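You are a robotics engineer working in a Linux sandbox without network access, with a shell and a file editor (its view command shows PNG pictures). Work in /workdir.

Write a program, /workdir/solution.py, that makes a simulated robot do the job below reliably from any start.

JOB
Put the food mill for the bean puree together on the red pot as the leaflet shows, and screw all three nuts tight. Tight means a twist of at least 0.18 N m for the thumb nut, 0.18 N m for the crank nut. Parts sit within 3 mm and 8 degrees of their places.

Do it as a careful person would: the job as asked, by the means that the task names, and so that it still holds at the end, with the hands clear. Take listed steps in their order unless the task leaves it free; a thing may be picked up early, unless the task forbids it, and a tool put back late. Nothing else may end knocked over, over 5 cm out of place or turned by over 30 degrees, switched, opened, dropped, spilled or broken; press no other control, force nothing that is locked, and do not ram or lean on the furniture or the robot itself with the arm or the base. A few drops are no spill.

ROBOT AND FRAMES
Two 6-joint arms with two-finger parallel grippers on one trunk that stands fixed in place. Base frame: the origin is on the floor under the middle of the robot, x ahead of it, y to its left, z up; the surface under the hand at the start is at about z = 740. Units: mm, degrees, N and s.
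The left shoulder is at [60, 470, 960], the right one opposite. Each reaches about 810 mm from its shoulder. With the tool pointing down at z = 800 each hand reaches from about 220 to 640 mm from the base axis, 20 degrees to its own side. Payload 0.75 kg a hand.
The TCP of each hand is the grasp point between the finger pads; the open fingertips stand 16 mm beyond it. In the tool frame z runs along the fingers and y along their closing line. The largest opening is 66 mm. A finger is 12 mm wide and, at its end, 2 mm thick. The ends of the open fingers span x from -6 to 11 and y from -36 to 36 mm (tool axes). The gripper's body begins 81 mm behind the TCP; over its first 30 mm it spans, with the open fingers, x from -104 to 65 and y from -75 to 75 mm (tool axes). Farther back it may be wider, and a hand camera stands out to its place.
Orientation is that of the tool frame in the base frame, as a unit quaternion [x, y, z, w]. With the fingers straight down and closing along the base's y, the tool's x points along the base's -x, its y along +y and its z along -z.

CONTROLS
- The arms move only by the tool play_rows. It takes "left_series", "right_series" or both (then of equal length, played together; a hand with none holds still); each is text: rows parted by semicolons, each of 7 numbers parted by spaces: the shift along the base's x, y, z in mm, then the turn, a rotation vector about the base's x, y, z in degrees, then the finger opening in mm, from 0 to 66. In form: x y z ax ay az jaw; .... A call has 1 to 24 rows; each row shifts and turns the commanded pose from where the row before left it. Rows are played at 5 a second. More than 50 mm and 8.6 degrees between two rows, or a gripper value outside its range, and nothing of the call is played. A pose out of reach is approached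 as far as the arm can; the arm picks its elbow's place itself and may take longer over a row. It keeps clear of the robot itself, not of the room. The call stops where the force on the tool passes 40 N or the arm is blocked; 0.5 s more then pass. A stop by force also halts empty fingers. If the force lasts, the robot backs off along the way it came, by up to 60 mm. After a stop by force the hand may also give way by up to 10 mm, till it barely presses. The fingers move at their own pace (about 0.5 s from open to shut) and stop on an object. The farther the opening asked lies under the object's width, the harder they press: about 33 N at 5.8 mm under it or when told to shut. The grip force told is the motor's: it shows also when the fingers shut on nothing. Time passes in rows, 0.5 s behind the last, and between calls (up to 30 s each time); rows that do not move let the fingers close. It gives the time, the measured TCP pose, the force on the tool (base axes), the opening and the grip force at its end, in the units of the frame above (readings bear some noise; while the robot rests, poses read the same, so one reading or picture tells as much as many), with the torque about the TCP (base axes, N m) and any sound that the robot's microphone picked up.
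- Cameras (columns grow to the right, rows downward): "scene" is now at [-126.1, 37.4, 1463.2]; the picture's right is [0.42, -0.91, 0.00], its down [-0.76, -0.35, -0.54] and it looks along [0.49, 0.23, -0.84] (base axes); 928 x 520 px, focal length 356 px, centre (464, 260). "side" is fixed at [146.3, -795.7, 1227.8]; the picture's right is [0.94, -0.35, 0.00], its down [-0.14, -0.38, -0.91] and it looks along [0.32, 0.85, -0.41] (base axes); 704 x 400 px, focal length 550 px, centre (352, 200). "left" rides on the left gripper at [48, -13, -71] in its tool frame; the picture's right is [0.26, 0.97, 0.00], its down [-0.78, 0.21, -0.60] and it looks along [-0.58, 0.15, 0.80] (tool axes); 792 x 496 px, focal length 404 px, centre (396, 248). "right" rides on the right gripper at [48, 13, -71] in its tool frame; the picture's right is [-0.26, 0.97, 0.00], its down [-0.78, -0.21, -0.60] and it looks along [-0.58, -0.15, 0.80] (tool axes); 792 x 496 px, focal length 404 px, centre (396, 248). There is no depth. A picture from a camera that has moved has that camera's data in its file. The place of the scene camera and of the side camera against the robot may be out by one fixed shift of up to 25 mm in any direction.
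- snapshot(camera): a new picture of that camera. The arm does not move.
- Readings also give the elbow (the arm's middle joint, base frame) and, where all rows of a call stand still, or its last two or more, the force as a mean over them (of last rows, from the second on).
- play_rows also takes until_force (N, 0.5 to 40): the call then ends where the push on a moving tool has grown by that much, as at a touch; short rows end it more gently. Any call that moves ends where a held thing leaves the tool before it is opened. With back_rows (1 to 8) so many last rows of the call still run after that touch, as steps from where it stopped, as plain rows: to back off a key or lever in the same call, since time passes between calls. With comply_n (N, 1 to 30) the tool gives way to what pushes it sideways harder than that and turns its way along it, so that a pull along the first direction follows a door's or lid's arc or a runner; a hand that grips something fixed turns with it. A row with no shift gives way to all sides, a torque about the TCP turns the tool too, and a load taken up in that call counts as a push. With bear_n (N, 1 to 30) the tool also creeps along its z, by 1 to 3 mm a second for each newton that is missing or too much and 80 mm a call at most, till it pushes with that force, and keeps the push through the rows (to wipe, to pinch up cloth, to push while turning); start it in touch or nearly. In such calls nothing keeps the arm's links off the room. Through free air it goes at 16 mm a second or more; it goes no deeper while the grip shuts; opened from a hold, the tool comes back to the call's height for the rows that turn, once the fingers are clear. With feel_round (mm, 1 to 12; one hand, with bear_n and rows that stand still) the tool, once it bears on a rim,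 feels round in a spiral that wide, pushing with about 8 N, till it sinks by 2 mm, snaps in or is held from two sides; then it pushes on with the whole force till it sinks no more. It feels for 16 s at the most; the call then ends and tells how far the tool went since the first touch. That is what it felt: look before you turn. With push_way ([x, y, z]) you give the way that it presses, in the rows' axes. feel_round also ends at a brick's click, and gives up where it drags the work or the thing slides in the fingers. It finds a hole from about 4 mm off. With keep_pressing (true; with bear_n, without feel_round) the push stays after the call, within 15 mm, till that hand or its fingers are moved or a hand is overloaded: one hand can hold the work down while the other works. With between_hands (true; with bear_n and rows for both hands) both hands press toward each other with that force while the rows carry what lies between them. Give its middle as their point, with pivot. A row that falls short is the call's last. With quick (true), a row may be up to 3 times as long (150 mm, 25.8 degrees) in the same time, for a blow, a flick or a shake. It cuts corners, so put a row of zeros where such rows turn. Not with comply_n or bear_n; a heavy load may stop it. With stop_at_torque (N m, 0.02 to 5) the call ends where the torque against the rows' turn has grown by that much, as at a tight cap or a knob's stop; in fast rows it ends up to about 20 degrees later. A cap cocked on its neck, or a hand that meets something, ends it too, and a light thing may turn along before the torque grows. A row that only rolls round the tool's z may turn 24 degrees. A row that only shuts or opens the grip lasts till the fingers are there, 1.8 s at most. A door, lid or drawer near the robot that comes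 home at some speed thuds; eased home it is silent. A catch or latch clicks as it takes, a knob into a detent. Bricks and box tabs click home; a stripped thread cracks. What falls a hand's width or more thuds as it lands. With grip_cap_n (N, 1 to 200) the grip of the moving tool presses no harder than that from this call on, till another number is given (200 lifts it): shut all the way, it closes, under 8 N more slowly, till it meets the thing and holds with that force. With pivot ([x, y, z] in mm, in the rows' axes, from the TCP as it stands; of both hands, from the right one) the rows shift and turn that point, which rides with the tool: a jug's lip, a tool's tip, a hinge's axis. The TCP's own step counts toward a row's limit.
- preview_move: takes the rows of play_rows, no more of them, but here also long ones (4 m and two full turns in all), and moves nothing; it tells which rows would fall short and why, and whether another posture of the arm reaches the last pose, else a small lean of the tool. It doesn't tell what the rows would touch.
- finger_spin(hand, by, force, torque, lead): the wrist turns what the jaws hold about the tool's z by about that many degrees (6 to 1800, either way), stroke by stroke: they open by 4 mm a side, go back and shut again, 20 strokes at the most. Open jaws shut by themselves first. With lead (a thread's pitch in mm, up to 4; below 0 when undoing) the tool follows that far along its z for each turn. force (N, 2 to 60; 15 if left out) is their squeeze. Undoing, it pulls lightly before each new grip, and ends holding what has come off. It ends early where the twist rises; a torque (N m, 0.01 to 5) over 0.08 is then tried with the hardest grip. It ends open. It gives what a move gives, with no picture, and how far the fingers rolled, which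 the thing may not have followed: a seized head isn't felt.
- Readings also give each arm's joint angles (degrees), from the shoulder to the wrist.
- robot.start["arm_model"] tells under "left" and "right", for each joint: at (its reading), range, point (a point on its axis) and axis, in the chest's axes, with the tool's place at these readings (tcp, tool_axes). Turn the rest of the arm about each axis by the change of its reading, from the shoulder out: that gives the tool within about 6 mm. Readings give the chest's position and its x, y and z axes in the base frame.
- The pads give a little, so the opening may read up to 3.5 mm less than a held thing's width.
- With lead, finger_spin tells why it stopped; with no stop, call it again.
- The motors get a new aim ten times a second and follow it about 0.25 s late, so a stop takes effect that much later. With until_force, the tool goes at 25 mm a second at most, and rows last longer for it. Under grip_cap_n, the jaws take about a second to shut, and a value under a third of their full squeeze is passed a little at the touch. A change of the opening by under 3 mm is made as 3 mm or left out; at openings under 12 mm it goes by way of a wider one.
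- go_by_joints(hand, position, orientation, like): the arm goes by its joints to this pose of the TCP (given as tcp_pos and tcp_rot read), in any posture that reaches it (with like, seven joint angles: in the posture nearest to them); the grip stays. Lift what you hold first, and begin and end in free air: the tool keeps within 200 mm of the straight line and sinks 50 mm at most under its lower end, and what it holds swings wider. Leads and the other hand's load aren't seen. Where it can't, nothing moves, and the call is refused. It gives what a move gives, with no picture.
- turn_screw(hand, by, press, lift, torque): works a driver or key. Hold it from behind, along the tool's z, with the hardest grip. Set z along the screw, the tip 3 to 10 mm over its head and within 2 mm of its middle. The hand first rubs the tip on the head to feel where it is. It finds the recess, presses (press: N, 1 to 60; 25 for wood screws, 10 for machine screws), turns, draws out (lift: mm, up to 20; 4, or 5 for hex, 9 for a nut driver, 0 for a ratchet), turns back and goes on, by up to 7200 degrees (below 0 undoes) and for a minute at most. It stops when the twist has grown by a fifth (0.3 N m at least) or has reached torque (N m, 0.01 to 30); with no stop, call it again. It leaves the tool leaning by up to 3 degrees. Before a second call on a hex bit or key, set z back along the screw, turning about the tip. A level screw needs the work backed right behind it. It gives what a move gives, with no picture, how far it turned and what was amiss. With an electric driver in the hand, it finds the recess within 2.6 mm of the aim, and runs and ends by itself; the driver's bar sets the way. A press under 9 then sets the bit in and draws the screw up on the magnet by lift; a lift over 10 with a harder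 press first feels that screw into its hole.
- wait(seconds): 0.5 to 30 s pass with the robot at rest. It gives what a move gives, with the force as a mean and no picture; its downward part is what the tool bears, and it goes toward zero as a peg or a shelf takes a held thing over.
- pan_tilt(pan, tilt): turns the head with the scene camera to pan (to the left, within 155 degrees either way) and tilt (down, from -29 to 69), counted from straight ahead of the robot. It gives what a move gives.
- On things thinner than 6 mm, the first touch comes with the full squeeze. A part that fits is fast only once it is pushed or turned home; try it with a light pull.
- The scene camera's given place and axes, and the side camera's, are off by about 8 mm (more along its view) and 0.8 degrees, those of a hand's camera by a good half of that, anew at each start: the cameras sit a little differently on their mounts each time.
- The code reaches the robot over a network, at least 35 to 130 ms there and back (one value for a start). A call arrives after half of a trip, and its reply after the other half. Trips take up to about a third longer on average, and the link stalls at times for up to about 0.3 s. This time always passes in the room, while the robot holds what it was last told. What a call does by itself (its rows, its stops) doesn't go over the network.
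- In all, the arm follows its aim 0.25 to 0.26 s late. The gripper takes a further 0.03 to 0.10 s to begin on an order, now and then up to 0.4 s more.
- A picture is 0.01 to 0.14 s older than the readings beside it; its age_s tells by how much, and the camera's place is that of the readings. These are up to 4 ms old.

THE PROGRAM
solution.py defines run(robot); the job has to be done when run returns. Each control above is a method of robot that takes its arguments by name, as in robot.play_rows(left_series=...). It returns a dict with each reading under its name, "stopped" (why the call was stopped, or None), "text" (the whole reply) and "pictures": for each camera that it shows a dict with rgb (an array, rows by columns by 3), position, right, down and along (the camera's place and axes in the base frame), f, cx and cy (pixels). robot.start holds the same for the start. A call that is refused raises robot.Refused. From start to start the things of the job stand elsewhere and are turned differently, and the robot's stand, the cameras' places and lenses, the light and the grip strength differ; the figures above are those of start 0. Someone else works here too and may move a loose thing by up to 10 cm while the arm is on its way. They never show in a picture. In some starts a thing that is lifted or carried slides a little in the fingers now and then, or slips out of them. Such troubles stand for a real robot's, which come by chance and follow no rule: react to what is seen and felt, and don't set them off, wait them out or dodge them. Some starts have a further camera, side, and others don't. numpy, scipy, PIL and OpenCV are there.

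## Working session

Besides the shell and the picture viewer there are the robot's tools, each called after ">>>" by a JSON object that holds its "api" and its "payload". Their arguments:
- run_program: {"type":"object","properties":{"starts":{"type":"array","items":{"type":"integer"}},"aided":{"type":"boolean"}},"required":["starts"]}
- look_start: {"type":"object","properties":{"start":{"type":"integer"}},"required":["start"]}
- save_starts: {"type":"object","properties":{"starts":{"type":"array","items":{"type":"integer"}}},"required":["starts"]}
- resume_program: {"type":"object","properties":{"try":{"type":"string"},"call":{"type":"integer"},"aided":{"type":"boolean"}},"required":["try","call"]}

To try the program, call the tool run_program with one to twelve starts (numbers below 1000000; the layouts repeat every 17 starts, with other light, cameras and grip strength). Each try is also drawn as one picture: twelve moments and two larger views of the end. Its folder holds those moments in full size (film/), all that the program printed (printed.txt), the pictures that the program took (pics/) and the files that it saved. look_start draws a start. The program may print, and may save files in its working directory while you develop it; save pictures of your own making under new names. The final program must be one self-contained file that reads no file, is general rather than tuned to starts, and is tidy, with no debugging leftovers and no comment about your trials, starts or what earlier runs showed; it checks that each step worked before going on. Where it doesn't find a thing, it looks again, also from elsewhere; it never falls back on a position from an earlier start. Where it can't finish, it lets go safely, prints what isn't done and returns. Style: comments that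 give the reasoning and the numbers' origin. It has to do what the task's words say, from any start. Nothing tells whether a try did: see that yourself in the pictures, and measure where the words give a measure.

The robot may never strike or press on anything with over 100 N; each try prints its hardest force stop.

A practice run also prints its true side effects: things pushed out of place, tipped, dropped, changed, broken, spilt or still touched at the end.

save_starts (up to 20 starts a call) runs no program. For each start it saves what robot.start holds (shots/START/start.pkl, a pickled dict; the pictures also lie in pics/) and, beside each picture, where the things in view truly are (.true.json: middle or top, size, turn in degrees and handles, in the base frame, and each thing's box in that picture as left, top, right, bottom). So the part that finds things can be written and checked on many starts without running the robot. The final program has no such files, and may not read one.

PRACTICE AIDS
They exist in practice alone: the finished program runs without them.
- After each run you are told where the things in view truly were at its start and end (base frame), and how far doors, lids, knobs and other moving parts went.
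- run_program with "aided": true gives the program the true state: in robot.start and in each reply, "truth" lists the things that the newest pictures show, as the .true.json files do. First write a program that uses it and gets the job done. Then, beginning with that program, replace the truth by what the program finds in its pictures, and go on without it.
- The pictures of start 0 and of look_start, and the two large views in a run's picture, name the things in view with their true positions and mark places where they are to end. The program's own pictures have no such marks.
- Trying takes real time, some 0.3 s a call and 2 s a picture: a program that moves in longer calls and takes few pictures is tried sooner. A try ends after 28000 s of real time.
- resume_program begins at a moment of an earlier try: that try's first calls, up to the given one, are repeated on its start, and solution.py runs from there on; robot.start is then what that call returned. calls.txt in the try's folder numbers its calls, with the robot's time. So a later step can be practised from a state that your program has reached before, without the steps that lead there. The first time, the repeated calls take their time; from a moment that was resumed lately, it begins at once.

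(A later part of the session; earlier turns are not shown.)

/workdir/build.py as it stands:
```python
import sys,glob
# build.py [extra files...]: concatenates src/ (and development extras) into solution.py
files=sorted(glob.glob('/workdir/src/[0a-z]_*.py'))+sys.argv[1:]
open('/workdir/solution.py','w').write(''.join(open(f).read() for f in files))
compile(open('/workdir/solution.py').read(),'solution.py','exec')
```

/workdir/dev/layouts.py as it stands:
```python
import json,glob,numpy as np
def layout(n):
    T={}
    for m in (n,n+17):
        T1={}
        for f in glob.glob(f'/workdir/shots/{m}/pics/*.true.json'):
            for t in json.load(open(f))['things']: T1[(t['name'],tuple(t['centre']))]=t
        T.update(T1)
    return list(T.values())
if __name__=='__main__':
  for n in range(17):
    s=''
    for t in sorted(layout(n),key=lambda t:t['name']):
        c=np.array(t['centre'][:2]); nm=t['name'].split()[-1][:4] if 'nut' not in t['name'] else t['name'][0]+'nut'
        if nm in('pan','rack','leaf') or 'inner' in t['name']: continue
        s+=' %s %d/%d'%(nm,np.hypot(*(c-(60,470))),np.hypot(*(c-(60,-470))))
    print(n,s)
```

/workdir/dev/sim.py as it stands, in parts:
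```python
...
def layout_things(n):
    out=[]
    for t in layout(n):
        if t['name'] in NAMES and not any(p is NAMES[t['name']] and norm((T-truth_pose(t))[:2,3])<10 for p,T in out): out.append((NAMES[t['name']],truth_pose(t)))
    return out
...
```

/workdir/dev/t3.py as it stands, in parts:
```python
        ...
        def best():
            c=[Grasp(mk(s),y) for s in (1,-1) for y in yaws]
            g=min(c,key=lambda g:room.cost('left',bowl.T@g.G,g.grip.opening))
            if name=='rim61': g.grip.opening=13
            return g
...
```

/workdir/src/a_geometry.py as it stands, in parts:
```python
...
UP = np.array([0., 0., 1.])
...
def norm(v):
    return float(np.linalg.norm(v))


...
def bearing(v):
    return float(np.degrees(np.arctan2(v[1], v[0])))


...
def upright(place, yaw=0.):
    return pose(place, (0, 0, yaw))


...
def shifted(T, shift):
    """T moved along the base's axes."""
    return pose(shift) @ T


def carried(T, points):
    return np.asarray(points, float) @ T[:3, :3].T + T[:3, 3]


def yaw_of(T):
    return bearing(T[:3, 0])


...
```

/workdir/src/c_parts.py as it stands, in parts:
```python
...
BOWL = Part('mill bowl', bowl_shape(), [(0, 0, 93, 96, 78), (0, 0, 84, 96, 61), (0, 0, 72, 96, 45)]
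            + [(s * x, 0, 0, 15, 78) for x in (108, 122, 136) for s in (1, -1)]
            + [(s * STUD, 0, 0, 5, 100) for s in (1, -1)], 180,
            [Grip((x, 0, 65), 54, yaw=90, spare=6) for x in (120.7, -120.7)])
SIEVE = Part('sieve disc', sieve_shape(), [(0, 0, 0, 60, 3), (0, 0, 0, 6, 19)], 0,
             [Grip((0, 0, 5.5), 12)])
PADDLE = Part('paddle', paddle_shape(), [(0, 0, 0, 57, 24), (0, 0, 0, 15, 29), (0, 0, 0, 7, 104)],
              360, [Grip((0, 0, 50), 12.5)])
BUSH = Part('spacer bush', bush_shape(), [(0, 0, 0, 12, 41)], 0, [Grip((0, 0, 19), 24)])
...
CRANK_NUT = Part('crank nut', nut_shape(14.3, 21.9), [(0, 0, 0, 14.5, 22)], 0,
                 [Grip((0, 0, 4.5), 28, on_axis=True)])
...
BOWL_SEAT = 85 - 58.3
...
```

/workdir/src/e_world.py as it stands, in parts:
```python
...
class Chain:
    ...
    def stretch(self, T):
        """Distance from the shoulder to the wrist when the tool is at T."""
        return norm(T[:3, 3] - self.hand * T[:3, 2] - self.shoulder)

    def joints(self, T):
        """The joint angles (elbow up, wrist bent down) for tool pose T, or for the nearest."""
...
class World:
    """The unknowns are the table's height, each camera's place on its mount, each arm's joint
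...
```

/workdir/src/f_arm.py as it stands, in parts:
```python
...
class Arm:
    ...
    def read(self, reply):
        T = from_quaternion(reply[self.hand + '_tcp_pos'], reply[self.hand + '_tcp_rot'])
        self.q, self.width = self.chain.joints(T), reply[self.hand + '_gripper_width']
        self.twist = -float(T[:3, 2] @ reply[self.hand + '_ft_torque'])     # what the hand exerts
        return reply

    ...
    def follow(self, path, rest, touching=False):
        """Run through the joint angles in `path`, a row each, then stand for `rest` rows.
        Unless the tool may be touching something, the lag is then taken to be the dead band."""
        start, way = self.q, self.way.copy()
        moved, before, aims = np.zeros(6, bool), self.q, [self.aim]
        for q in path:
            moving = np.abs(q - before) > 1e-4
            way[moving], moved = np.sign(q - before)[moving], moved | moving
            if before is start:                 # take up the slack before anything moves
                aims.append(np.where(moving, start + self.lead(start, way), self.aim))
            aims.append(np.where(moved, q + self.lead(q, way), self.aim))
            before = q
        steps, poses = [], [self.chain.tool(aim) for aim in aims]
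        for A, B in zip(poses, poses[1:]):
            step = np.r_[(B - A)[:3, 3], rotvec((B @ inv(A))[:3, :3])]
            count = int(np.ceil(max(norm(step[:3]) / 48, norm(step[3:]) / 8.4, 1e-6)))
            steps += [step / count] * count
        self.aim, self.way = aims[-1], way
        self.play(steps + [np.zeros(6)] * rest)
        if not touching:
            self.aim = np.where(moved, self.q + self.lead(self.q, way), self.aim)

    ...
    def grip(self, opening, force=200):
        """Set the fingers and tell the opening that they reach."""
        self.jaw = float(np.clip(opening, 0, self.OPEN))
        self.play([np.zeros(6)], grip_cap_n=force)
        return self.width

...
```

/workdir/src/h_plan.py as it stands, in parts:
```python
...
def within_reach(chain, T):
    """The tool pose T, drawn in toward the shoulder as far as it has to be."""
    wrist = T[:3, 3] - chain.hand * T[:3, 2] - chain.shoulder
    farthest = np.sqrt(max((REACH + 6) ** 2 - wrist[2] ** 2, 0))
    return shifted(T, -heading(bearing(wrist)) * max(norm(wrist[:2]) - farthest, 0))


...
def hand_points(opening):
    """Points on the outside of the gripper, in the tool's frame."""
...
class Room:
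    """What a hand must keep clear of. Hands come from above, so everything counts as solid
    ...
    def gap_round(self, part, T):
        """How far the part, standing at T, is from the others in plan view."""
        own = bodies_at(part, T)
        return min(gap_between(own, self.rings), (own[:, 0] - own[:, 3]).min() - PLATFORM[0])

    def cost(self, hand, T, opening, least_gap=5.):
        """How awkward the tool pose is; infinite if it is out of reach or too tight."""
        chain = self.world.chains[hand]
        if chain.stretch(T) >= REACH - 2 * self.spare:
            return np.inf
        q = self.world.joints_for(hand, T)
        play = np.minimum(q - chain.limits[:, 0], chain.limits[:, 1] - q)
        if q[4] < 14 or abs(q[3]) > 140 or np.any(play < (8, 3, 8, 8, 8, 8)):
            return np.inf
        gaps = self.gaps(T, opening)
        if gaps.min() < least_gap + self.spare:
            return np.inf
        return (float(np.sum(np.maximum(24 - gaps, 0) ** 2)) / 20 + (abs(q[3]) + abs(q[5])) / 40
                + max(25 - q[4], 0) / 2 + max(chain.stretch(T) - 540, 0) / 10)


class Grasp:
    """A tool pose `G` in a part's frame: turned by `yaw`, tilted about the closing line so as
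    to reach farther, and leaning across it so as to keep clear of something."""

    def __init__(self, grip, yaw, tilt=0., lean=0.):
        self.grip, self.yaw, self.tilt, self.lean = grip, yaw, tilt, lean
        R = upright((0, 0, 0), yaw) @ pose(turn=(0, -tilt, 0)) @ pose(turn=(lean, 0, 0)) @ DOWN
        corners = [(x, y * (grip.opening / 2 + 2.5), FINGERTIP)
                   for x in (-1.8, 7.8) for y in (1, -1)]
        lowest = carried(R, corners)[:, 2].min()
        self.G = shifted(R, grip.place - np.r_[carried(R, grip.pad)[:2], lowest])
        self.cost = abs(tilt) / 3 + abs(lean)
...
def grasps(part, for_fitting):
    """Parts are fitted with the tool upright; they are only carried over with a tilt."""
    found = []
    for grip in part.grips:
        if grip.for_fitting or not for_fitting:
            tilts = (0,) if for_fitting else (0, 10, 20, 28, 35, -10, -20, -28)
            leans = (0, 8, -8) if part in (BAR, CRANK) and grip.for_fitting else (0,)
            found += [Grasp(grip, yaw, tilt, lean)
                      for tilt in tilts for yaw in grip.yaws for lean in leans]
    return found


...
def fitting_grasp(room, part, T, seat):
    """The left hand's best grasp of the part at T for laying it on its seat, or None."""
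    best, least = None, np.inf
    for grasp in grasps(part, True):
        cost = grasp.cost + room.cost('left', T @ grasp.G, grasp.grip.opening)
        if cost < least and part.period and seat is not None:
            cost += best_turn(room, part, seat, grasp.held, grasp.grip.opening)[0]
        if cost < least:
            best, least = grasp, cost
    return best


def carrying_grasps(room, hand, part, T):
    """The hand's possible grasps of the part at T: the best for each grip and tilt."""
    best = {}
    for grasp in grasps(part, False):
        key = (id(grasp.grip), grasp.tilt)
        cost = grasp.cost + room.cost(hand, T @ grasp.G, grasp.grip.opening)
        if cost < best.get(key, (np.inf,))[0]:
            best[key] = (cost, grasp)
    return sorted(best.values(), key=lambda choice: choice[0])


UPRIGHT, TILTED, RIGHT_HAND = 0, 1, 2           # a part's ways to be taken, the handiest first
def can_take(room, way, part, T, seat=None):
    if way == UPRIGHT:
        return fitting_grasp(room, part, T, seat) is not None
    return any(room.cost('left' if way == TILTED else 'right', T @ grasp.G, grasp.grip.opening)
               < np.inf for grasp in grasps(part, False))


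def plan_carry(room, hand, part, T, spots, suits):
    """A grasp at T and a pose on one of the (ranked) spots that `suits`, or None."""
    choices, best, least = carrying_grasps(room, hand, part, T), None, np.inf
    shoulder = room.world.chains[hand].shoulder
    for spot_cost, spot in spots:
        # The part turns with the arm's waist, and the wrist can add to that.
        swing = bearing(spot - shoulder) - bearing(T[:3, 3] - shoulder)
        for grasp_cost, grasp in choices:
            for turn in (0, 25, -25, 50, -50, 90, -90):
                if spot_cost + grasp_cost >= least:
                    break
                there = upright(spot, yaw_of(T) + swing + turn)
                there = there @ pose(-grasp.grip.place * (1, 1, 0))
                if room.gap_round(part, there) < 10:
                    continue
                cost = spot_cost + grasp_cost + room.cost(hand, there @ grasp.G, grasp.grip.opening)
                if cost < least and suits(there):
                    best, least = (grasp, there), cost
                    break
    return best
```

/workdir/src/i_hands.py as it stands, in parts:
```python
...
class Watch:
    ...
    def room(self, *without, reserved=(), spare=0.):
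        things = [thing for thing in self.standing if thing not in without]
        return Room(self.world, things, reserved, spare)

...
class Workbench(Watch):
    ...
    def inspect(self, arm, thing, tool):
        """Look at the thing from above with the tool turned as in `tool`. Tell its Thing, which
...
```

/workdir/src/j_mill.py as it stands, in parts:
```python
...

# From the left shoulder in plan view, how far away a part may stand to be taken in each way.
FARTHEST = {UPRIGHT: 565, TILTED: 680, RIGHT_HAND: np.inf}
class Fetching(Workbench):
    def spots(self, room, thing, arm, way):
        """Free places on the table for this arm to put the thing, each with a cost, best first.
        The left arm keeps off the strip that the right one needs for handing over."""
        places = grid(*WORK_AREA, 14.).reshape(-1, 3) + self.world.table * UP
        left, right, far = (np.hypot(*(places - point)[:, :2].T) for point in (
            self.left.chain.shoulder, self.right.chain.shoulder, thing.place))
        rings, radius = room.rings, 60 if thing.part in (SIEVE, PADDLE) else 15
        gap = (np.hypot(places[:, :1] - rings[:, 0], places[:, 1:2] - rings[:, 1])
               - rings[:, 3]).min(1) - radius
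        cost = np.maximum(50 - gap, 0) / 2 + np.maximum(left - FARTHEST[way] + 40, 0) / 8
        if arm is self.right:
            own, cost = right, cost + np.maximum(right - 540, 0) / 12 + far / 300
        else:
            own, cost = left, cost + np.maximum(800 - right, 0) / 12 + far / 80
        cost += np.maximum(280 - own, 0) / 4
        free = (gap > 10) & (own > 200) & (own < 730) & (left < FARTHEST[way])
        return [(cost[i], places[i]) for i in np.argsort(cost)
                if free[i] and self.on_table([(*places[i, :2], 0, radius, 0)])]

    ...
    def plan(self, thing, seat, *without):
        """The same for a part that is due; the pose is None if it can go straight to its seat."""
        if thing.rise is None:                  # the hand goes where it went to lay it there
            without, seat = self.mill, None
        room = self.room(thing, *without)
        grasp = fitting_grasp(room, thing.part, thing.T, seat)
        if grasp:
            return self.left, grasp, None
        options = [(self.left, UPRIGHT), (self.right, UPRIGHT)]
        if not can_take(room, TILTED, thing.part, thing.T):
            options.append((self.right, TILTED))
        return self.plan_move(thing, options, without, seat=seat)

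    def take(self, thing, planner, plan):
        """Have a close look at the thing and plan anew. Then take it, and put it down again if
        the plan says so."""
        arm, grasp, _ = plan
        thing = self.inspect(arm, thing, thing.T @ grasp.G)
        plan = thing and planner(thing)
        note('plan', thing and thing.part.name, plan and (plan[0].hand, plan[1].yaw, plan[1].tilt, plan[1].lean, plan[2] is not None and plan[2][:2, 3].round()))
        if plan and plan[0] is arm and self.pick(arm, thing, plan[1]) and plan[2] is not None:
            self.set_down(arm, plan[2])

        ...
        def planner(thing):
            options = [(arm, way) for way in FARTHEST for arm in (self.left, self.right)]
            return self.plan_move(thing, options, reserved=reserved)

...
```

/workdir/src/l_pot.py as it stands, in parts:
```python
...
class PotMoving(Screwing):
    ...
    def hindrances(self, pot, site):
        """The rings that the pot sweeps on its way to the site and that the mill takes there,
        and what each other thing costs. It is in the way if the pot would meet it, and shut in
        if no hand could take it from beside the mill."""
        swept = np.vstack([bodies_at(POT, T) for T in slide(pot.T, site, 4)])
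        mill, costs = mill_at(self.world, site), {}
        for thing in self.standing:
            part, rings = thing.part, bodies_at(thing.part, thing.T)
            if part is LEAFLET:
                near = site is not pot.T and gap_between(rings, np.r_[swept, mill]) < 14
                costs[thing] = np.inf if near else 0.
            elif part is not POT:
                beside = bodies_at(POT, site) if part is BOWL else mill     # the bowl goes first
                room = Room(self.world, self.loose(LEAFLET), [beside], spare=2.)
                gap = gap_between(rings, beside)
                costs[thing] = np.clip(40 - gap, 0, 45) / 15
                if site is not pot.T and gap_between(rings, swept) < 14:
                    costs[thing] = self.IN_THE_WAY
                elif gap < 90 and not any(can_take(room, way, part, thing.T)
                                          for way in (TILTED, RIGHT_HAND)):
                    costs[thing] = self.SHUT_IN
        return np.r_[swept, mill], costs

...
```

View /tmp/mock_12.png

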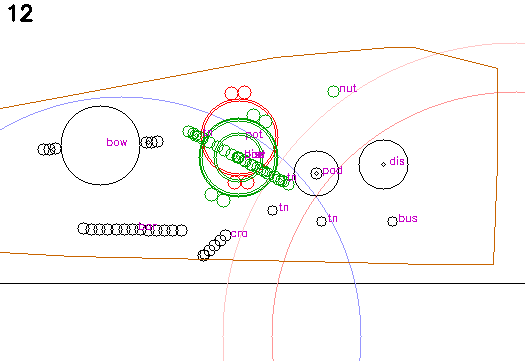

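```bash
cd /workdir; cat > /tmp/dbg3.py <<'E'
exec(open('/workdir/dev/sim.py').read())
s=pickle.load(open('/workdir/shots/12/start.pkl','rb')); w=World(s)
c=w.chains['left']; print(c.upper,c.fore,c.hand,c.shoulder)
out=[]
for n in range(17):
    for p,T in layout_things(n):
        d=[norm((T[:3,3]-c.shoulder)[:2]) for c in w.chains.values()]
        out.append((round(min(d)),n,p.name,np.round(d).tolist(),T[:2,3].round().tolist()))
for o in sorted(out)[::-1][:22]: print(o)
T=[T for p,T in layout_things(12) if p is CRANK_NUT][0]
c=w.chains['right']
for tilt in (35,40,45,50,55):
    g=Grasp(CRANK_NUT.grips[0],bearing(T[:3,3]-c.shoulder)-yaw_of(T),tilt); G=T@g.G
    print(tilt,c.stretch(G),c.joints(G).round(),carried(G,hand_points(52))[60:,2].min()-740)
E
python /tmp/dbg3.py
```

```text
305.8107094265994 299.98618301515154 199.74290976152318 [ 60. 470. 960.]
(727, 12, 'crank nut', [770.0, 727.0], [642.0, -34.0])
(714, 8, 'paddle', [732.0, 714.0], [609.0, -14.0])
(690, 9, 'spacer bush', [739.0, 690.0], [597.0, -37.0])
(688, 4, 'paddle', [785.0, 688.0], [624.0, -76.0])
(685, 14, 'paddle', [685.0, 729.0], [588.0, 33.0])
(683, 13, 'paddle', [683.0, 706.0], [571.0, 17.0])
(673, 1, 'sieve disc', [847.0, 673.0], [647.0, -141.0])
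(661, 3, 'paddle', [714.0, 661.0], [561.0, -39.0])
(653, 5, 'pot', [653.0, 656.0], [516.0, 2.0])
(652, 16, 'sieve disc', [940.0, 652.0], [672.0, -244.0])
(651, 8, 'sieve disc', [916.0, 651.0], [661.0, -221.0])
(648, 10, 'paddle', [775.0, 648.0], [589.0, -96.0])
(641, 8, 'thumb nut', [655.0, 641.0], [506.0, -10.0])
(629, 11, 'paddle', [652.0, 629.0], [495.0, -16.0])
(623, 7, 'paddle', [757.0, 623.0], [560.0, -98.0])
(617, 6, 'paddle', [761.0, 617.0], [558.0, -105.0])
(617, 0, 'sieve disc', [904.0, 617.0], [629.0, -232.0])
(616, 4, 'sieve disc', [962.0, 616.0], [649.0, -291.0])
(606, 8, 'crank', [618.0, 606.0], [452.0, -8.0])
(606, 5, 'mill bowl', [606.0, 1005.0], [652.0, 342.0])
(605, 13, 'sieve disc', [814.0, 605.0], [578.0, -158.0])
(605, 12, 'paddle', [605.0, 614.0], [448.0, 6.0])
35 608.4271083547568 [37. 82. 11. -0. 52.  0.] 29.653235735589874
40 594.7310109802048 [37. 72. 33. -0. 35. -0.] 23.930258795671534
45 582.4194080330963 [37. 69. 43.  0. 23. -0.] 15.813708498984738
50 571.6829200739168 [37. 67. 50. -0. 13.  0.] 7.611054049216705
55 562.7013149744315 [37. 66. 55. -0.  4.  0.] -0.6152774003717241
```

```bash
cd /workdir; python - <<'E'
p='src/h_plan.py'; s=open(p).read()
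s=s.replace("""                + max(25 - q[4], 0) / 2 + max(chain.stretch(T) - 540, 0) / 10)

""","""                + max(25 - q[4], 0) / 2 + max(chain.stretch(T) - 540, 0) / 10)

    def cost_of_grasp(self, hand, part, T, grasp):
        \"\"\"The same for a grasp of the part at T. Far out, the hand has to draw in as it rises,
        so the part needs room on that side till it is over the mill's studs.\"\"\"
        cost = grasp.cost + self.cost(hand, T @ grasp.G, grasp.grip.opening)
        if cost < np.inf:
            raised = shifted(T @ grasp.G, UP * (BOWL_SEAT + BOWL.height))
            drawn = (within_reach(self.world.chains[hand], raised) - raised)[:3, 3]
            if drawn.any() and self.gap_round(part, shifted(T, drawn)) < 6:
                return np.inf
        return cost

""")
s=s.replace("(0, 10, 20, 28, 35, -10, -20, -28)","(0, 10, 20, 28, 35, 41, 46, -10, -20, -28)")
s=s.replace("""        cost = grasp.cost + room.cost('left', T @ grasp.G, grasp.grip.opening)
        if cost < least and part.period""","""        cost = room.cost_of_grasp('left', part, T, grasp)
        if cost < least and part.period""")
s=s.replace("""        cost = grasp.cost + room.cost(hand, T @ grasp.G, grasp.grip.opening)
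        if cost < best.get""","""        cost = room.cost_of_grasp(hand, part, T, grasp)
        if cost < best.get""")
s=s.replace("""    return any(room.cost('left' if way == TILTED else 'right', T @ grasp.G, grasp.grip.opening)
               < np.inf for grasp in grasps(part, False))""","""    return any(room.cost_of_grasp('left' if way == TILTED else 'right', part, T, grasp) < np.inf
               for grasp in grasps(part, False))""")
s=s.replace("""cost = spot_cost + grasp_cost + room.cost(hand, there @ grasp.G, grasp.grip.opening)""","""cost = spot_cost + grasp_cost + room.cost_of_grasp(hand, part, there, grasp)""")
open(p,'w').write(s)
p='src/l_pot.py'; s=open(p).read()
s=s.replace("""                elif gap < 90 and not any(can_take(room, way, part, thing.T)
                                          for way in (TILTED, RIGHT_HAND)):""","""                elif gap < 8 or gap < 90 and not any(can_take(room, way, part, thing.T)
                                                     for way in (TILTED, RIGHT_HAND)):""")
s=s.replace("if no hand could take it from beside the mill.","if no hand could lift it from beside the mill.")
open(p,'w').write(s)
E
python build.py dev/hooks.py
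(Q=1 python dev/mock.py 12 1 14 9 > /tmp/m0.txt 2>&1 &); Q=1 timeout 560 python dev/mock.py 7 8 16 > /tmp/m12.txt 2>&1; sleep 60; cat /tmp/m0.txt /tmp/m12.txt
```

```text
Trouble with the crank nut: no way is found to take up the crank nut.
Trouble with the crank nut: no way is found to take up the crank nut.
Trouble with the crank nut: no way is found to take up the crank nut.
Trouble with the crank nut: no way is found to take up the crank nut.
Trouble with the crank nut: no way is found to take up the crank nut.
Trouble with the crank nut: no way is found to take up the crank nut.
Not done: crank nut.
=== 12 calls 504 rows 3136 pics 142 cpu 123
site pot at [532. 190.] -88.0 to [484. 204.] -118.0 []
site pot at [484. 204.] -118.0 to [484. 204.] -118.0 []
fork 25.3 [451.9 142.1 891.7] [ 0.2  0.9 -0.3]
TROUBLE no way is found to take up the crank nut
fork 25.3 [451.9 142.1 891.7] [ 0.2  0.9 -0.3]
TROUBLE no way is found to take up the crank nut
fork 25.3 [451.9 142.1 891.7] [ 0.2  0.9 -0.3]
TROUBLE no way is found to take up the crank nut
fork 25.3 [451.9 142.1 891.7] [ 0.2  0.9 -0.3]
TROUBLE no way is found to take up the crank nut
fork 25.3 [451.9 142.1 891.7] [ 0.2  0.9 -0.3]
TROUBLE no way is found to take up the crank nut
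fork 25.3 [451.9 142.1 891.7] [ 0.2  0.9 -0.3]
TROUBLE no way is found to take up the crank nut
The mill is together and tight.
=== 1 calls 653 rows 4114 pics 177 cpu 194
site pot at [386. 275.] -92.0 to [388. 228.] -92.0 ['paddle']
blocker paddle
site pot at [386. 275.] -92.0 to [388. 228.] -92.0 []
site pot at [388. 228.] -92.0 to [388. 228.] -92.0 []
   !! left hand near bridge bar 2.8 (call 492)
fork 20.1 [385.6 158.4 891.8] [ 0.   0.9 -0.3]
   !! hands close 3.2 (call 599)
The mill is together and tight.
=== 14 calls 602 rows 3750 pics 159 cpu 118
site pot at [517. 263.] -84.0 to [436. 216.] -84.0 ['thumb nut']
blocker thumb nut
site pot at [517. 263.] -84.0 to [436. 216.] -84.0 []
site pot at [436. 216.] -84.0 to [436. 216.] -84.0 []
fork 25.4 [443.  146.7 891.7] [-0.   0.9 -0.3]
   !! hands close 3.4 (call 557)
The mill is together and tight.
=== 7 calls 714 rows 4579 pics 187 cpu 162
site pot at [422.  83.] -88.0 to [436. 132.] -118.0 []
site pot at [436. 132.] -118.0 to [436. 132.] -118.0 []
fork 22.9 [403.6  70.1 891.5] [ 0.3  0.9 -0.3]
   !! hands close 2.2 (call 690)
The mill is together and tight.
=== 8 calls 629 rows 4010 pics 171 cpu 85
site pot at [591. 230.] -87.0 to [388. 228.] -87.0 ['bridge bar']
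blocker bridge bar
site pot at [591. 230.] -87.0 to [388. 228.] -87.0 []
site pot at [388. 228.] -87.0 to [388. 228.] -87.0 []
blocker spacer bush
fork 21.4 [391.7 158.4 891.8] [-0.   0.9 -0.3]
   !! hands close 2.7 (call 602)
The mill is together and tight.
=== 16 calls 644 rows 4059 pics 173 cpu 145
site pot at [430. 199.] 88.0 to [430. 199.] 88.0 ['spacer bush']
blocker spacer bush
site pot at [430. 199.] 88.0 to [430. 199.] 88.0 []
   !! left hand near bridge bar 2.8 (call 481)
fork 20.4 [427.5 129.4 891.7] [ 0.   0.9 -0.3]
   !! hands close 3.3 (call 595)
```

```bash
cd /workdir; cat > /tmp/dbg3.py <<'E'
exec(open('/workdir/dev/sim.py').read())
s=pickle.load(open('/workdir/shots/12/start.pkl','rb')); w=World(s)
c=w.chains['left']; room=Room(w,[])
for p in (CRANK_NUT,SIEVE,PADDLE,BUSH):
  for tilt in (0,10,20,28,35,41,46):
    ok=[d for d in range(200,800,3) if room.cost('left',upright((60+d,470,740))@Grasp(p.grips[0],0,tilt).G,52)<np.inf]
    print(p.name,tilt,ok[:1],ok[-1:])
E
python /tmp/dbg3.py
```

```text
crank nut 0 [200] [587]
crank nut 10 [299] [623]
crank nut 20 [431] [659]
crank nut 28 [530] [683]
crank nut 35 [608] [701]
crank nut 41 [662] [713]
crank nut 46 [704] [722]
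sieve disc 0 [200] [584]
sieve disc 10 [296] [620]
sieve disc 20 [428] [656]
sieve disc 28 [527] [683]
sieve disc 35 [605] [701]
sieve disc 41 [662] [713]
sieve disc 46 [701] [722]
paddle 0 [200] [584]
paddle 10 [200] [620]
paddle 20 [353] [656]
paddle 28 [479] [683]
paddle 35 [569] [704]
paddle 41 [638] [722]
paddle 46 [686] [734]
spacer bush 0 [200] [584]
spacer bush 10 [263] [620]
spacer bush 20 [410] [656]
spacer bush 28 [515] [683]
spacer bush 35 [596] [704]
spacer bush 41 [656] [719]
spacer bush 46 [698] [728]
```

```bash
cd /workdir; python - <<'E'
p='src/h_plan.py'; s=open(p).read()
s=s.replace("(0, 10, 20, 28, 35, 41, 46, -10, -20, -28)","(0, 10, 20, 28, 35, 40, 44, 48, -10, -20, -28)")
s=s.replace("np.any(play < (8, 3, 8, 8, 8, 8))","np.any(play < (8, 1.5, 8, 8, 8, 8))")
open(p,'w').write(s)
p='src/j_mill.py'; s=open(p).read()
s=s.replace("""        free = (gap > 10) & (own > 200) & (own < 730) & (left < FARTHEST[way])
""","""        free = (gap > 10) & (own > 200) & (own < 725) & (left < FARTHEST[way] + 45)
""")
s=s.replace("""            options.append((self.right, TILTED))
""","""            options.append((self.right, TILTED))
        # Farther out still, the hand tilts so much that it can only bring the part a bit nearer.
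        options += [(arm, way) for arm, way in ((self.left, TILTED), (self.right, RIGHT_HAND))
                    if norm((thing.place - arm.chain.shoulder)[:2]) > FARTHEST[TILTED]]
""")
s=s.replace("""        thing = self.inspect(arm, thing, thing.T @ grasp.G)
        plan = thing and planner(thing)""","""        looking = Grasp(grasp.grip, grasp.yaw, min(grasp.tilt, 28))    # more straightens the wrist
        thing = self.inspect(arm, thing, thing.T @ looking.G)
        plan = thing and planner(thing)""")
s=s.replace("# From the left shoulder in plan view, how far away a part may stand to be taken in each way.","# From the left shoulder in plan view, how far away a part should stand at most to be taken in\n# each way.")
open(p,'w').write(s)
E
python build.py dev/hooks.py
(Q=1 SLIP=0.004 MOVE=0.004 timeout 500 python dev/mock.py 3:1 5:2 > /tmp/m0.txt 2>&1 &); timeout 560 python dev/mock.py 12 > /tmp/m12.txt 2>&1; sleep 100; cat /tmp/m0.txt /tmp/m12.txt
```

```text
Trouble with the paddle: the left arm was stopped: xxxxxxxxxxxxxxxxxxxxthe held thing left.
Trouble with the paddle: the left arm was stopped: xxxxxxxxxxxxxxxxxxxxthe held thing left.
Trouble with the crank: the left arm was stopped: xxxxxxxxxxxxxxxxxxxxthe held thing left.
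Trouble with the crank nut: the left arm was stopped: xxxxxxxxxxxxxxxxxxxxthe held thing left.
Trouble with the crank nut: the left arm was stopped: xxxxxxxxxxxxxxxxxxxxthe held thing left.
The mill is together and tight.
=== 3:1 calls 792 rows 5001 pics 208 cpu 203
site pot at [519.8 220.5] -98.2 to [472. 192.] -113.2 []
site pot at [472. 192.] -113.2 to [472. 192.] -113.2 []
EVENT slip paddle at [472. 192. 773.]
TROUBLE the left arm was stopped: xxxxxxxxxxxxxxxxxxxxthe held thing left
EVENT slip paddle at [576. 444. 740.]
TROUBLE the left arm was stopped: xxxxxxxxxxxxxxxxxxxxthe held thing left
EVENT move crank by [ 26. -35.]
EVENT slip crank at [439. 256. 740.]
TROUBLE the left arm was stopped: xxxxxxxxxxxxxxxxxxxxthe held thing left
fork 23.1 [445.  127.8 891.5] [ 0.2  0.9 -0.3]
EVENT slip crank nut at [464. 176. 740.]
TROUBLE the left arm was stopped: xxxxxxxxxxxxxxxxxxxxthe held thing left
fork 23.1 [445.  127.8 891.5] [ 0.2  0.9 -0.3]
EVENT slip crank nut at [359.  48. 740.]
TROUBLE the left arm was stopped: xxxxxxxxxxxxxxxxxxxxthe held thing left
fork 23.1 [445.  127.8 891.5] [ 0.2  0.9 -0.3]
   !! hands close 2.6 (call 763)
The mill is together and tight.
=== 9 calls 617 rows 3815 pics 165 cpu 105
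site pot at [457. 260.] -81.0 to [412. 216.] -81.0 []
site pot at [412. 216.] -81.0 to [412. 216.] -81.0 []
fork 23.9 [422.9 147.2 891.6] [-0.1  0.9 -0.3]
   !! hands close 3.3 (call 562)
   !! right limit [47. 71. 28. 72. 56. 93.] 0.0 (call 603)
   !! right stretch -599.7 (call 603)
The mill is together and tight.
=== 12 calls 634 rows 4044 pics 163 cpu 134
site pot at [532. 190.] -88.0 to [484. 204.] -118.0 []
site pot at [484. 204.] -118.0 to [484. 204.] -118.0 []
plan mill bowl ('left', 90, 0, 0, False)
plan sieve disc ('right', 0, 0, 0, array([ 436., -144.]))
plan sieve disc ('left', 270, 44, 0, array([576., 458.]))
   !! sieve disc load near mill bowl 0.9 (call 89)
plan sieve disc ('left', 345, 0, 0, False)
plan paddle ('left', 285, 20, 0, array([534., 458.]))
plan paddle ('left', 0, 0, 0, False)
plan spacer bush ('left', 30, 35, 0, array([478., 374.]))
plan spacer bush ('left', 0, 0, 0, False)
plan bridge bar ('left', 0, 0, 0, False)
plan thumb nut ('left', 15, -28, 0, array([352., 458.]))
plan thumb nut ('left', 60, 0, 0, False)
plan thumb nut ('left', 225, 0, 0, False)
   !! left limit [ 46.   6. 111.   0.  63. 178.] 0.0 (call 445)
plan crank ('left', 0, 0, 8, False)
   !! left limit [ 44.   3. 114.   3.  63. 175.] 0.0 (call 447)
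fork 25.3 [451.9 142.2 891.7] [ 0.2  0.9 -0.3]
plan crank nut ('right', 300, 48, 0, array([310.,  10.]))
plan crank nut ('left', 120, 0, 0, False)
   !! hands close 1.3 (call 595)
```

```bash
cd /workdir; python - <<'E'
p='src/h_plan.py'; s=open(p).read()
s=s.replace("max(chain.stretch(T) - 540, 0) / 10)","max(chain.stretch(T) - 540, 0) ** 2 / 250)")
open(p,'w').write(s)
p='src/j_mill.py'; s=open(p).read()
s=s.replace("""        free = (gap > 10) & (own > 200) & (own < 725) & (left < FARTHEST[way] + 45)
""","""        free = (gap > 10) & (own > 200) & (own < 725)
        free &= left < FARTHEST[way] + 45 * (arm is self.left)
""")
open(p,'w').write(s)
p='src/f_arm.py'; s=open(p).read()
s=s.replace("""        for q in path:
            moving""","""        for q in np.clip(path, *(self.chain.limits + (1, -1)).T):
            moving""")
open(p,'w').write(s)
E
python build.py dev/hooks.py; grep -n "before is start" -B3 -A5 src/f_arm.py; pgrep -fa mock
```

```text
70-        for q in np.clip(path, *(self.chain.limits + (1, -1)).T):
71-            moving = np.abs(q - before) > 1e-4
72-            way[moving], moved = np.sign(q - before)[moving], moved | moving
73:            if before is start:                 # take up the slack before anything moves
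74-                aims.append(np.where(moving, start + self.lead(start, way), self.aim))
75-            aims.append(np.where(moved, q + self.lead(q, way), self.aim))
76-            before = q
77-        steps, poses = [], [self.chain.tool(aim) for aim in aims]
78-        for A, B in zip(poses, poses[1:]):
```

>>> {"api": "run_program", "payload": {"starts": [10,0,12,8], "aided": true}}

```text
start 10: the program ran to its end; ended at 1650 s after 750 calls; force stops 0; side effects: none; picture: runs/023_start10/film.png
truly, at the start (base frame, mm): enamel pot middle [474.0, 146.0, 782.0], turned -88.0 degrees; mill bowl middle [527.0, 467.0, 790.0], turned 77.0 degrees; sieve disc middle [505.0, -246.0, 749.0], turned 89.0 degrees; mill paddle middle [589.0, -96.0, 792.0], turned 115.0 degrees; spacer bush middle [283.0, 29.0, 761.0], turned 75.0 degrees; bridge bar middle [327.0, 400.0, 745.0], turned 81.0 degrees; crank middle [353.0, -163.0, 763.0], turned -138.0 degrees; thumb nut middle [432.0, -79.0, 749.0], turned -121.0 degrees; thumb nut middle [402.0, -334.0, 749.0], turned -9.0 degrees; crank nut middle [404.0, -25.0, 751.0], turned -151.0 degrees
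truly, at the end (base frame, mm): enamel pot middle [413.0, 198.0, 782.0], turned -88.0 degrees; mill bowl middle [415.0, 198.0, 817.0], turned 92.0 degrees; sieve disc middle [415.0, 199.0, 779.0], turned -178.0 degrees; mill paddle middle [415.0, 198.0, 825.0], turned -92.0 degrees; spacer bush middle [415.0, 199.0, 824.0], turned 117.0 degrees; bridge bar middle [416.0, 199.0, 850.0], turned -88.0 degrees; crank middle [418.0, 165.0, 879.0], turned -85.0 degrees; thumb nut middle [411.0, 311.0, 864.0], turned 164.0 degrees; thumb nut middle [419.0, 85.0, 864.0], turned -142.0 degrees; crank nut middle [415.0, 198.0, 876.0], turned -30.0 degrees; rice pan middle [362.0, -614.0, 761.0], turned -90.0 degrees; pan rack middle [380.0, -804.0, 796.0], turned -90.0 degrees; bean pan middle [560.0, -598.0, 761.0], turned -90.0 degrees; small inner pot middle [610.0, -804.0, 810.0], turned -90.0 degrees
Trouble with the paddle: the left arm was stopped: stopped in row 9 (left hand): the held thing left the tool; the commanded pose is now the measured one.
The mill is together and tight.

start 0: the program ran to its end; ended at 1636 s after 775 calls; force stops 0; side effects: none; picture: runs/023_start0/film.png
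truly, at the start (base frame, mm): enamel pot middle [450.0, 134.0, 782.0], turned -87.0 degrees; mill bowl middle [434.0, 474.0, 790.0], turned -88.0 degrees; sieve disc middle [629.0, -232.0, 749.0], turned 69.0 degrees; mill paddle middle [357.0, -111.0, 792.0], turned 3.0 degrees; spacer bush middle [266.0, 57.0, 761.0], turned -135.0 degrees; bridge bar middle [231.0, 336.0, 745.0], turned -96.0 degrees; crank middle [347.0, -234.0, 763.0], turned -164.0 degrees; thumb nut middle [276.0, 127.0, 749.0], turned -32.0 degrees; thumb nut middle [259.0, -61.0, 749.0], turned 122.0 degrees; crank nut middle [463.0, -113.0, 751.0], turned -59.0 degrees; leaflet middle [739.0, 77.0, 873.0], turned -92.0 degrees
truly, at the end (base frame, mm): enamel pot middle [445.0, 182.0, 782.0], turned -103.0 degrees; mill bowl middle [446.0, 181.0, 817.0], turned -108.0 degrees; sieve disc middle [447.0, 182.0, 779.0], turned 51.0 degrees; mill paddle middle [446.0, 181.0, 825.0], turned -113.0 degrees; spacer bush middle [446.0, 181.0, 824.0], turned -26.0 degrees; bridge bar middle [446.0, 182.0, 850.0], turned 72.0 degrees; crank middle [437.0, 149.0, 879.0], turned -106.0 degrees; thumb nut middle [481.0, 289.0, 864.0], turned -156.0 degrees; thumb nut middle [412.0, 74.0, 864.0], turned -164.0 degrees; crank nut middle [446.0, 181.0, 876.0], turned 93.0 degrees; rice pan middle [312.0, -614.0, 761.0], turned -90.0 degrees; pan rack middle [330.0, -804.0, 796.0], turned -90.0 degrees; bean pan middle [510.0, -598.0, 761.0], turned -90.0 degrees; small inner pot middle [560.0, -804.0, 810.0], turned -90.0 degrees
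Trouble with the crank nut: the crank nut does not go on to its seat.
The mill is together and tight.

start 12: the program ran to its end; ended at 1533 s after 704 calls; force stops 0; side effects: none; picture: runs/023_start12/film.png
truly, at the start (base frame, mm): enamel pot middle [532.0, 190.0, 782.0], turned -88.0 degrees; mill bowl middle [513.0, 520.0, 790.0], turned -86.0 degrees; sieve disc middle [468.0, -153.0, 749.0], turned 38.0 degrees; mill paddle middle [448.0, 6.0, 792.0], turned 85.0 degrees; spacer bush middle [332.0, -174.0, 761.0], turned -100.0 degrees; bridge bar middle [313.0, 445.0, 745.0], turned -91.0 degrees; crank middle [276.0, 249.0, 763.0], turned 132.0 degrees; thumb nut middle [358.0, 112.0, 749.0], turned 158.0 degrees; thumb nut middle [333.0, -6.0, 749.0], turned 74.0 degrees; crank nut middle [642.0, -34.0, 751.0], turned 100.0 degrees
truly, at the end (base frame, mm): enamel pot middle [477.0, 234.0, 782.0], turned -99.0 degrees; mill bowl middle [478.0, 235.0, 817.0], turned -101.0 degrees; sieve disc middle [479.0, 235.0, 779.0], turned 87.0 degrees; mill paddle middle [479.0, 234.0, 825.0], turned -110.0 degrees; spacer bush middle [478.0, 234.0, 824.0], turned -77.0 degrees; bridge bar middle [479.0, 235.0, 850.0], turned -101.0 degrees; crank middle [472.0, 201.0, 879.0], turned -102.0 degrees; thumb nut middle [500.0, 346.0, 864.0], turned -166.0 degrees; thumb nut middle [456.0, 124.0, 864.0], turned -161.0 degrees; crank nut middle [479.0, 234.0, 876.0], turned -117.0 degrees; rice pan middle [362.0, -564.0, 761.0], turned -90.0 degrees; pan rack middle [380.0, -754.0, 796.0], turned -90.0 degrees; bean pan middle [560.0, -548.0, 761.0], turned -90.0 degrees; small inner pot middle [610.0, -754.0, 810.0], turned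 -90.0 degrees
The mill is together and tight.

start 8: the program ran to its end; ended at 1604 s after 769 calls; force stops 0; side effects: none; picture: runs/023_start8/film.png
truly, at the start (base frame, mm): enamel pot middle [591.0, 230.0, 782.0], turned -87.0 degrees; mill bowl middle [631.0, 531.0, 790.0], turned -101.0 degrees; sieve disc middle [661.0, -221.0, 749.0], turned -79.0 degrees; mill paddle middle [609.0, -14.0, 792.0], turned 176.0 degrees; spacer bush middle [426.0, -59.0, 761.0], turned 126.0 degrees; bridge bar middle [422.0, 334.0, 745.0], turned -94.0 degrees; crank middle [439.0, 22.0, 763.0], turned 113.0 degrees; thumb nut middle [506.0, -10.0, 749.0], turned -155.0 degrees; thumb nut middle [372.0, -26.0, 749.0], turned 32.0 degrees; crank nut middle [449.0, -265.0, 751.0], turned 0.0 degrees
truly, at the end (base frame, mm): enamel pot middle [401.0, 231.0, 782.0], turned -83.0 degrees; mill bowl middle [403.0, 231.0, 817.0], turned -83.0 degrees; sieve disc middle [404.0, 230.0, 779.0], turned -98.0 degrees; mill paddle middle [404.0, 229.0, 825.0], turned -90.0 degrees; spacer bush middle [403.0, 229.0, 824.0], turned 141.0 degrees; bridge bar middle [403.0, 230.0, 850.0], turned 97.0 degrees; crank middle [408.0, 196.0, 879.0], turned -82.0 degrees; thumb nut middle [416.0, 119.0, 864.0], turned -57.0 degrees; thumb nut middle [390.0, 343.0, 864.0], turned -24.0 degrees; crank nut middle [404.0, 229.0, 876.0], turned 119.0 degrees; pan rack middle [480.0, -704.0, 796.0], turned -90.0 degrees; rice pan middle [462.0, -514.0, 761.0], turned -90.0 degrees
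The mill is together and tight.
```

```bash
cd /workdir/runs; cut -c1-170 023_start10/notes.txt | grep -v "in hand was\|seen \[" | head -150
```

```text
[5 13s] found pot worth 0.25 [469.52 139.47 740.1 ] -87.55 None
[5 13s] found leaflet worth 0.35 [787.46 108.05 740.15] -94.39 None
[5 13s] found mill bowl worth 0.34 [519.93 459.17 740.08] 77.08 None
[5 13s] found paddle worth 0.29 [584.11 -98.86 740.11] 112.44 None
[5 13s] found sieve disc worth 0.49 [ 502.83 -248.9   740.18] -0.01 None
[5 13s] found bridge bar worth 0.65 [323.59 394.54 740.12] 80.63 None
[5 13s] found crank worth 0.41 [ 375.36 -143.39  740.14] -137.29 None
[5 13s] found spacer bush worth 0.35 [280.39  25.37 740.16] 0.0 None
[5 13s] found crank nut worth 0.43 [399.65 -27.8  740.2 ] 0.0 None
[5 13s] found thumb nut worth 0.53 [ 399.83 -336.06  740.15] -0.01 None
[5 13s] found thumb nut worth 0.46 [428.58 -81.38 740.16] -0.0 None
[7 36s] site pot at [472.4  141.11] -87.73 to [412. 192.] -87.73 []
[15 52s] gripped pot 4.7 [ 0.01  0.   -0.22]
[18 60s] dragged [ 0.54 -0.05  1.41 -0.51 -0.31 -0.01]
[24 74s] site pot at [412.43 192.16] -88.57 to [412.43 192.16] -88.57 []
[24 74s] === checkpoint 1_0 call 24 cpu 25
[28 84s] plan mill bowl ('left', 270, 0, 0, False)
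[39 103s] gripped mill bowl 55.1 [-0.29 -0.    0.36]
[51 125s] lined up [ 1.16  1.49 15.38  0.23 -0.01 -0.17]
[52 128s] pushed to 5 [-0.57 -2.13  5.97 -0.01  0.07 -0.25]
[53 130s] pushed to -3.0 [-1.09 -2.08  0.77 -0.14  0.4  -0.1 ]
[54 130s] inserted [-0.9  -1.1   0.8   0.34  0.28 -0.2 ]
[58 137s] placed mill bowl [ 0.78  1.43 -0.19] 0.22 -0.39
[58 137s] === checkpoint 2_0 call 58 cpu 28
[62 148s] plan sieve disc ('right', 30, 0, 0, array([310., -74.]))
[71 163s] gripped sieve disc 11.1 [ 0.08 -0.   -0.39]
[78 178s] set down -2.94
[86 198s] plan sieve disc ('left', 255, 10, 0, array([562., 346.]))
[96 216s] gripped sieve disc 11.1 [ 0.27 -0.   -1.58]
[103 232s] set down -0.25
[109 248s] plan sieve disc ('left', 255, 0, 0, False)
[119 265s] gripped sieve disc 11.1 [2.17 0.   0.39]
[129 283s] lined up [-0.23  0.05 10.72  0.06  0.17  0.04]
[130 286s] pushed to -3.0 [-0.55 -0.8   0.03 -0.17  0.29 -0.03]
[131 286s] inserted [-0.49 -0.85  0.08 -0.2   0.06 -0.02]
[135 293s] placed sieve disc [-0.54 -0.5   0.44] 0.14 0.0
[135 293s] === checkpoint 3_0 call 135 cpu 39
[140 306s] found paddle worth 0.31 [588.06 -29.22 738.49] 110.21 [ 583.23 -100.95  738.5 ]
[140 306s] plan paddle ('left', 210, 44, 0, array([548., 360.]))
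[146 330s] plan paddle ('left', 195, 44, 0, array([548., 360.]))
[154 350s] gripped paddle 12.3 [1.67 0.   1.1 ]
[162 368s] set down 0.95
[169 386s] plan paddle ('left', 345, 0, 0, False)
[179 404s] gripped paddle 12.3 [ 0.11 -0.    2.19]
[180 407s] STOPPED stopped in row 9 (left hand): the held thing left the tool; the commanded pose is now the measured one
[180 407s] TROUBLE the left arm was stopped: stopped in row 9 (left hand): the held thing left the tool; the commanded pose is now the measured one
[186 416s] found paddle worth 0.35 [563.46 368.55 738.44] 43.4 None
[186 416s] === checkpoint 3_1 call 186 cpu 66
[189 427s] plan paddle ('left', 0, 0, 0, False)
[202 450s] gripped paddle 12.2 [-1.44 -0.   -2.59]
[204 453s]   moved paddle 0.56 0.69 [ 0.07  0.39 -0.79  0.59  0.13  5.84]
[213 471s] lined up [ 0.5  -0.44 20.97  0.02 -0.32  0.06]
[214 474s] pushed to 8.8 [ 1.4   1.32  9.79 -0.03  0.11  0.09]
[215 476s] pushed to -3.0 [ 0.24  1.13  0.49  0.32  0.27 -0.03]
[216 476s] inserted [ 0.11  0.67  0.64 -0.1   0.49  0.08]
[220 483s] placed paddle [0.33 0.4  1.32] 0.2 -0.93
[220 483s] === checkpoint 4_1 call 220 cpu 72
[225 496s] plan spacer bush ('left', 270, 0, 0, False)
[236 516s] gripped spacer bush 23.0 [-2.18  0.   -0.74]
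[246 532s] lined up [ 0.18 -0.36 65.35 -0.07 -0.21  0.09]
[247 534s] pushed to 54 [-1.42 -1.46 53.29 -0.25  0.19  0.25]
[248 536s] pushed to 45.5 [-1.19 -1.51 44.39 -0.36  0.12  0.18]
[249 542s] pushed to -3.0 [-1.38 -1.69 -0.86 -0.55  0.19  0.21]
[250 542s] inserted [-1.31 -1.27 -1.06  0.66 -0.07  0.24]
[254 548s] placed spacer bush [0.89 0.16 0.1 ] 0.15 0.0
[254 548s] === checkpoint 5_1 call 254 cpu 75
[258 559s] plan bridge bar ('left', 0, 0, -8, False)
[267 575s] gripped bridge bar 26.0 [-0.36  0.   -0.35]
[276 590s] lined up [ 0.53  0.13 27.08  0.45  0.2  -0.21]
[277 593s] pushed to 15 [ 1.29  0.18 15.83  0.16 -0.28 -0.32]
[278 596s] pushed to -3.0 [ 1.07  0.49  0.93  0.17 -0.09  0.06]
[279 596s] inserted [0.93 0.69 0.34 0.16 0.25 0.19]
[283 603s] placed bridge bar [-0.91 -0.76  0.01] 0.12 -0.15
[283 603s] === checkpoint 6_1 call 283 cpu 79
[288 624s] plan thumb nut ('left', 300, 28, 0, array([562., 318.]))
[298 651s] gripped thumb nut 25.0 [-0.96 -0.   -0.32]
[306 669s] set down 0.13
[313 685s] plan thumb nut ('left', 330, 0, 0, False)
[322 700s] gripped thumb nut 24.9 [-1.11  0.   -1.33]
[334 720s] lined up [-1.07 -0.93 13.26 -0.03  0.14 -0.33]
[335 722s] pushed to 3.3 [-0.17  0.68  6.57  0.08 -0.18  0.03]
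[336 722s] inserted [-0.11  0.6   6.48 -0.06 -0.46  0.02]
[337 727s] stroke 0.29 0.12 None
[342 736s] regrip: nut up 6.02 [411.6  306.49] err [-0.48  0.54  1.85 -0.32 -0.02] w 24.6 drag 0.1
[344 747s] stroke 1.21 0.09 None
[351 758s] regrip: nut up 5.61 [411.21 307.55] err [ 1.41 -1.33  1.46 -0.43 -0.34] w 24.5 drag 0.06
[353 769s] stroke 2.13 0.07 None
[358 777s] regrip: nut up 5.03 [410.5  307.86] err [-0.55  1.08 -0.6   0.01 -0.13] w 25.0 drag 0.07
[360 788s] stroke 3.05 0.13 None
[364 794s] regrip: nut up 2.88 [408.36 308.51] err [-0.53  0.91  0.87  0.04  0.31] w 25.1 drag 0.08
[366 806s] stroke 3.96 0.14 None
[370 813s] regrip: nut up 2.74 [408.59 308.12] err [-1.14  0.93  1.3   0.12  0.18] w 25.0 drag 0.07
[372 824s] stroke 4.88 0.08 None
[379 835s] regrip: nut up 1.07 [407.72 308.25] err [-0.11  0.75 -1.71 -0.12  0.14] w 24.4 drag 0.01
[381 846s] stroke 5.8 0.09 None
[385 853s] regrip: nut up 1.21 [409.2  307.69] err [-1.57  0.62 -2.35 -0.05  0.36] w 24.1 drag 0.06
[386 856s] stroke 6.01 -0.32 ft hand): the torque grew by the amount asked; the
[390 860s] regrip: nut up 0.5 [407.58 308.41] err [-0.67  0.18 -1.73 -0.07  0.5 ] w 24.3 drag 0.04
[393 863s] tighten 0.07 [0.   0.23 0.28 0.36]
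[398 870s] === checkpoint 7_1 call 398 cpu 104
[403 883s] plan thumb nut ('right', 30, 0, 0, array([296., -32.]))
[411 898s] gripped thumb nut 24.0 [ 0.07  0.   -0.36]
[418 914s] set down -0.95
[426 932s] plan thumb nut ('left', 210, 0, 0, False)
[436 949s] gripped thumb nut 24.0 [ 1.1  -0.   -0.01]
[447 969s] lined up [ 0.33  0.06 16.2  -0.51 -0.78  0.1 ]
[448 972s] pushed to 3.3 [-0.09  0.71  6.41  0.04  0.03  0.15]
[449 972s] inserted [-0.17  0.67  6.36 -0.13  0.24  0.15]
[451 982s] stroke 0.85 0.11 None
[456 991s] regrip: nut up 5.79 [414.89  81.78] err [-0.61  0.62  0.28  0.09 -0.26] w 24.8 drag 0.07
[458 998s] stroke 1.77 0.13 None
[463 1007s] regrip: nut up 4.49 [418.01  81.43] err [ 0.56 -0.98 -0.1   0.01  0.07] w 25.1 drag 0.03
[465 1017s] stroke 2.69 0.1 None
[469 1023s] regrip: nut up 3.84 [418.92  80.29] err [-0.17  0.4  -1.06  0.17  0.11] w 25.1 drag 0.05
[471 1034s] stroke 3.61 0.07 None
[475 1041s] regrip: nut up 2.57 [418.29  80.73] err [ 0.73 -0.21 -0.17 -0.03  0.22] w 24.6 drag 0.09
[477 1053s] stroke 4.53 0.1 None
[481 1060s] regrip: nut up 1.99 [418.86  80.97] err [-0.45 -0.41 -0.4   0.12  0.26] w 24.4 drag 0.08
[483 1070s] stroke 5.45 0.11 None
[487 1077s] regrip: nut up 0.96 [417.15  81.12] err [ 0.64 -0.44  0.05  0.18  0.36] w 24.6 drag 0.06
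[488 1083s] stroke 6.05 -0.28 eft hand): the torque grew by the amount asked; th
[494 1089s] regrip: nut up 0.37 [419.27  80.34] err [-0.48  1.13 -0.17  0.15  0.29] w 24.6 drag 0.07
[497 1092s] tighten 0.07 [0.   0.11 0.29 0.38]
[502 1099s] === checkpoint 8_1 call 502 cpu 115
[502 1099s] bowl askew 0.76
[507 1126s] plan crank ('left', 75, 40, 0, array([601., 299.]))
[517 1158s] gripped crank 24.6 [ 2.66 -0.    2.1 ]
[523 1172s]   moved crank 0.71 0.83 [ 0.02  0.19 -0.15 -0.14 -1.37 -2.  ]
[525 1177s] set down 0.07
[532 1195s] plan crank ('left', 180, 0, -8, False)
[540 1209s] gripped crank 23.6 [0.88 0.   0.61]
[542 1212s]   moved crank 0.54 0.71 [-1.41 -1.34 -2.04 -7.41  0.68 -0.21]
[551 1229s] lined up [-0.43  0.28 19.02 -0.06 -0.48 -0.11]
[552 1231s] pushed to 8 [ 0.05 -0.69  8.75 -0.53 -0.47 -0.07]
[553 1234s] pushed to -3.0 [-0.62  0.19 -0.48  0.03 -0.24  0.64]
[554 1234s] inserted [-0.74  0.18  0.19  0.31  0.93  0.66]
[558 1240s] placed crank [1.21 0.04 1.03] 0.34 1.15
[558 1240s] === checkpoint 9_1 call 558 cpu 149
[558 1240s] fork 18.76 [416.67 122.55 891.78] [-0.03  0.94 -0.34]
[558 1240s] rolls 50.01 (-166.0, -14.988400789147533)
[564 1280s] plan crank nut ('left', 195, -28, 0, array([492., 388.]))
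[576 1325s] gripped crank nut 26.9 [-0.35  0.    0.92]
[584 1344s] set down 0.25
[590 1358s] plan crank nut ('left', 270, 0, 0, False)
[598 1371s] gripped crank nut 26.4 [ 0.13  0.   -0.05]
[610 1392s] lined up [-0.01  0.12 17.8   0.51  0.    0.05]
[611 1394s] pushed to 3.3 [-0.22 -0.44  6.29  0.17 -0.32  0.25]
[612 1394s] inserted [-0.2  -0.53  6.28 -0.18 -0.28  0.26]
[616 1405s] knob [ 0.88 -0.6  -0.95 -0.21 -0.02  0.83]
[618 1409s] knob [-1.67  0.5  -1.48  0.05  0.06 -0.45]
```

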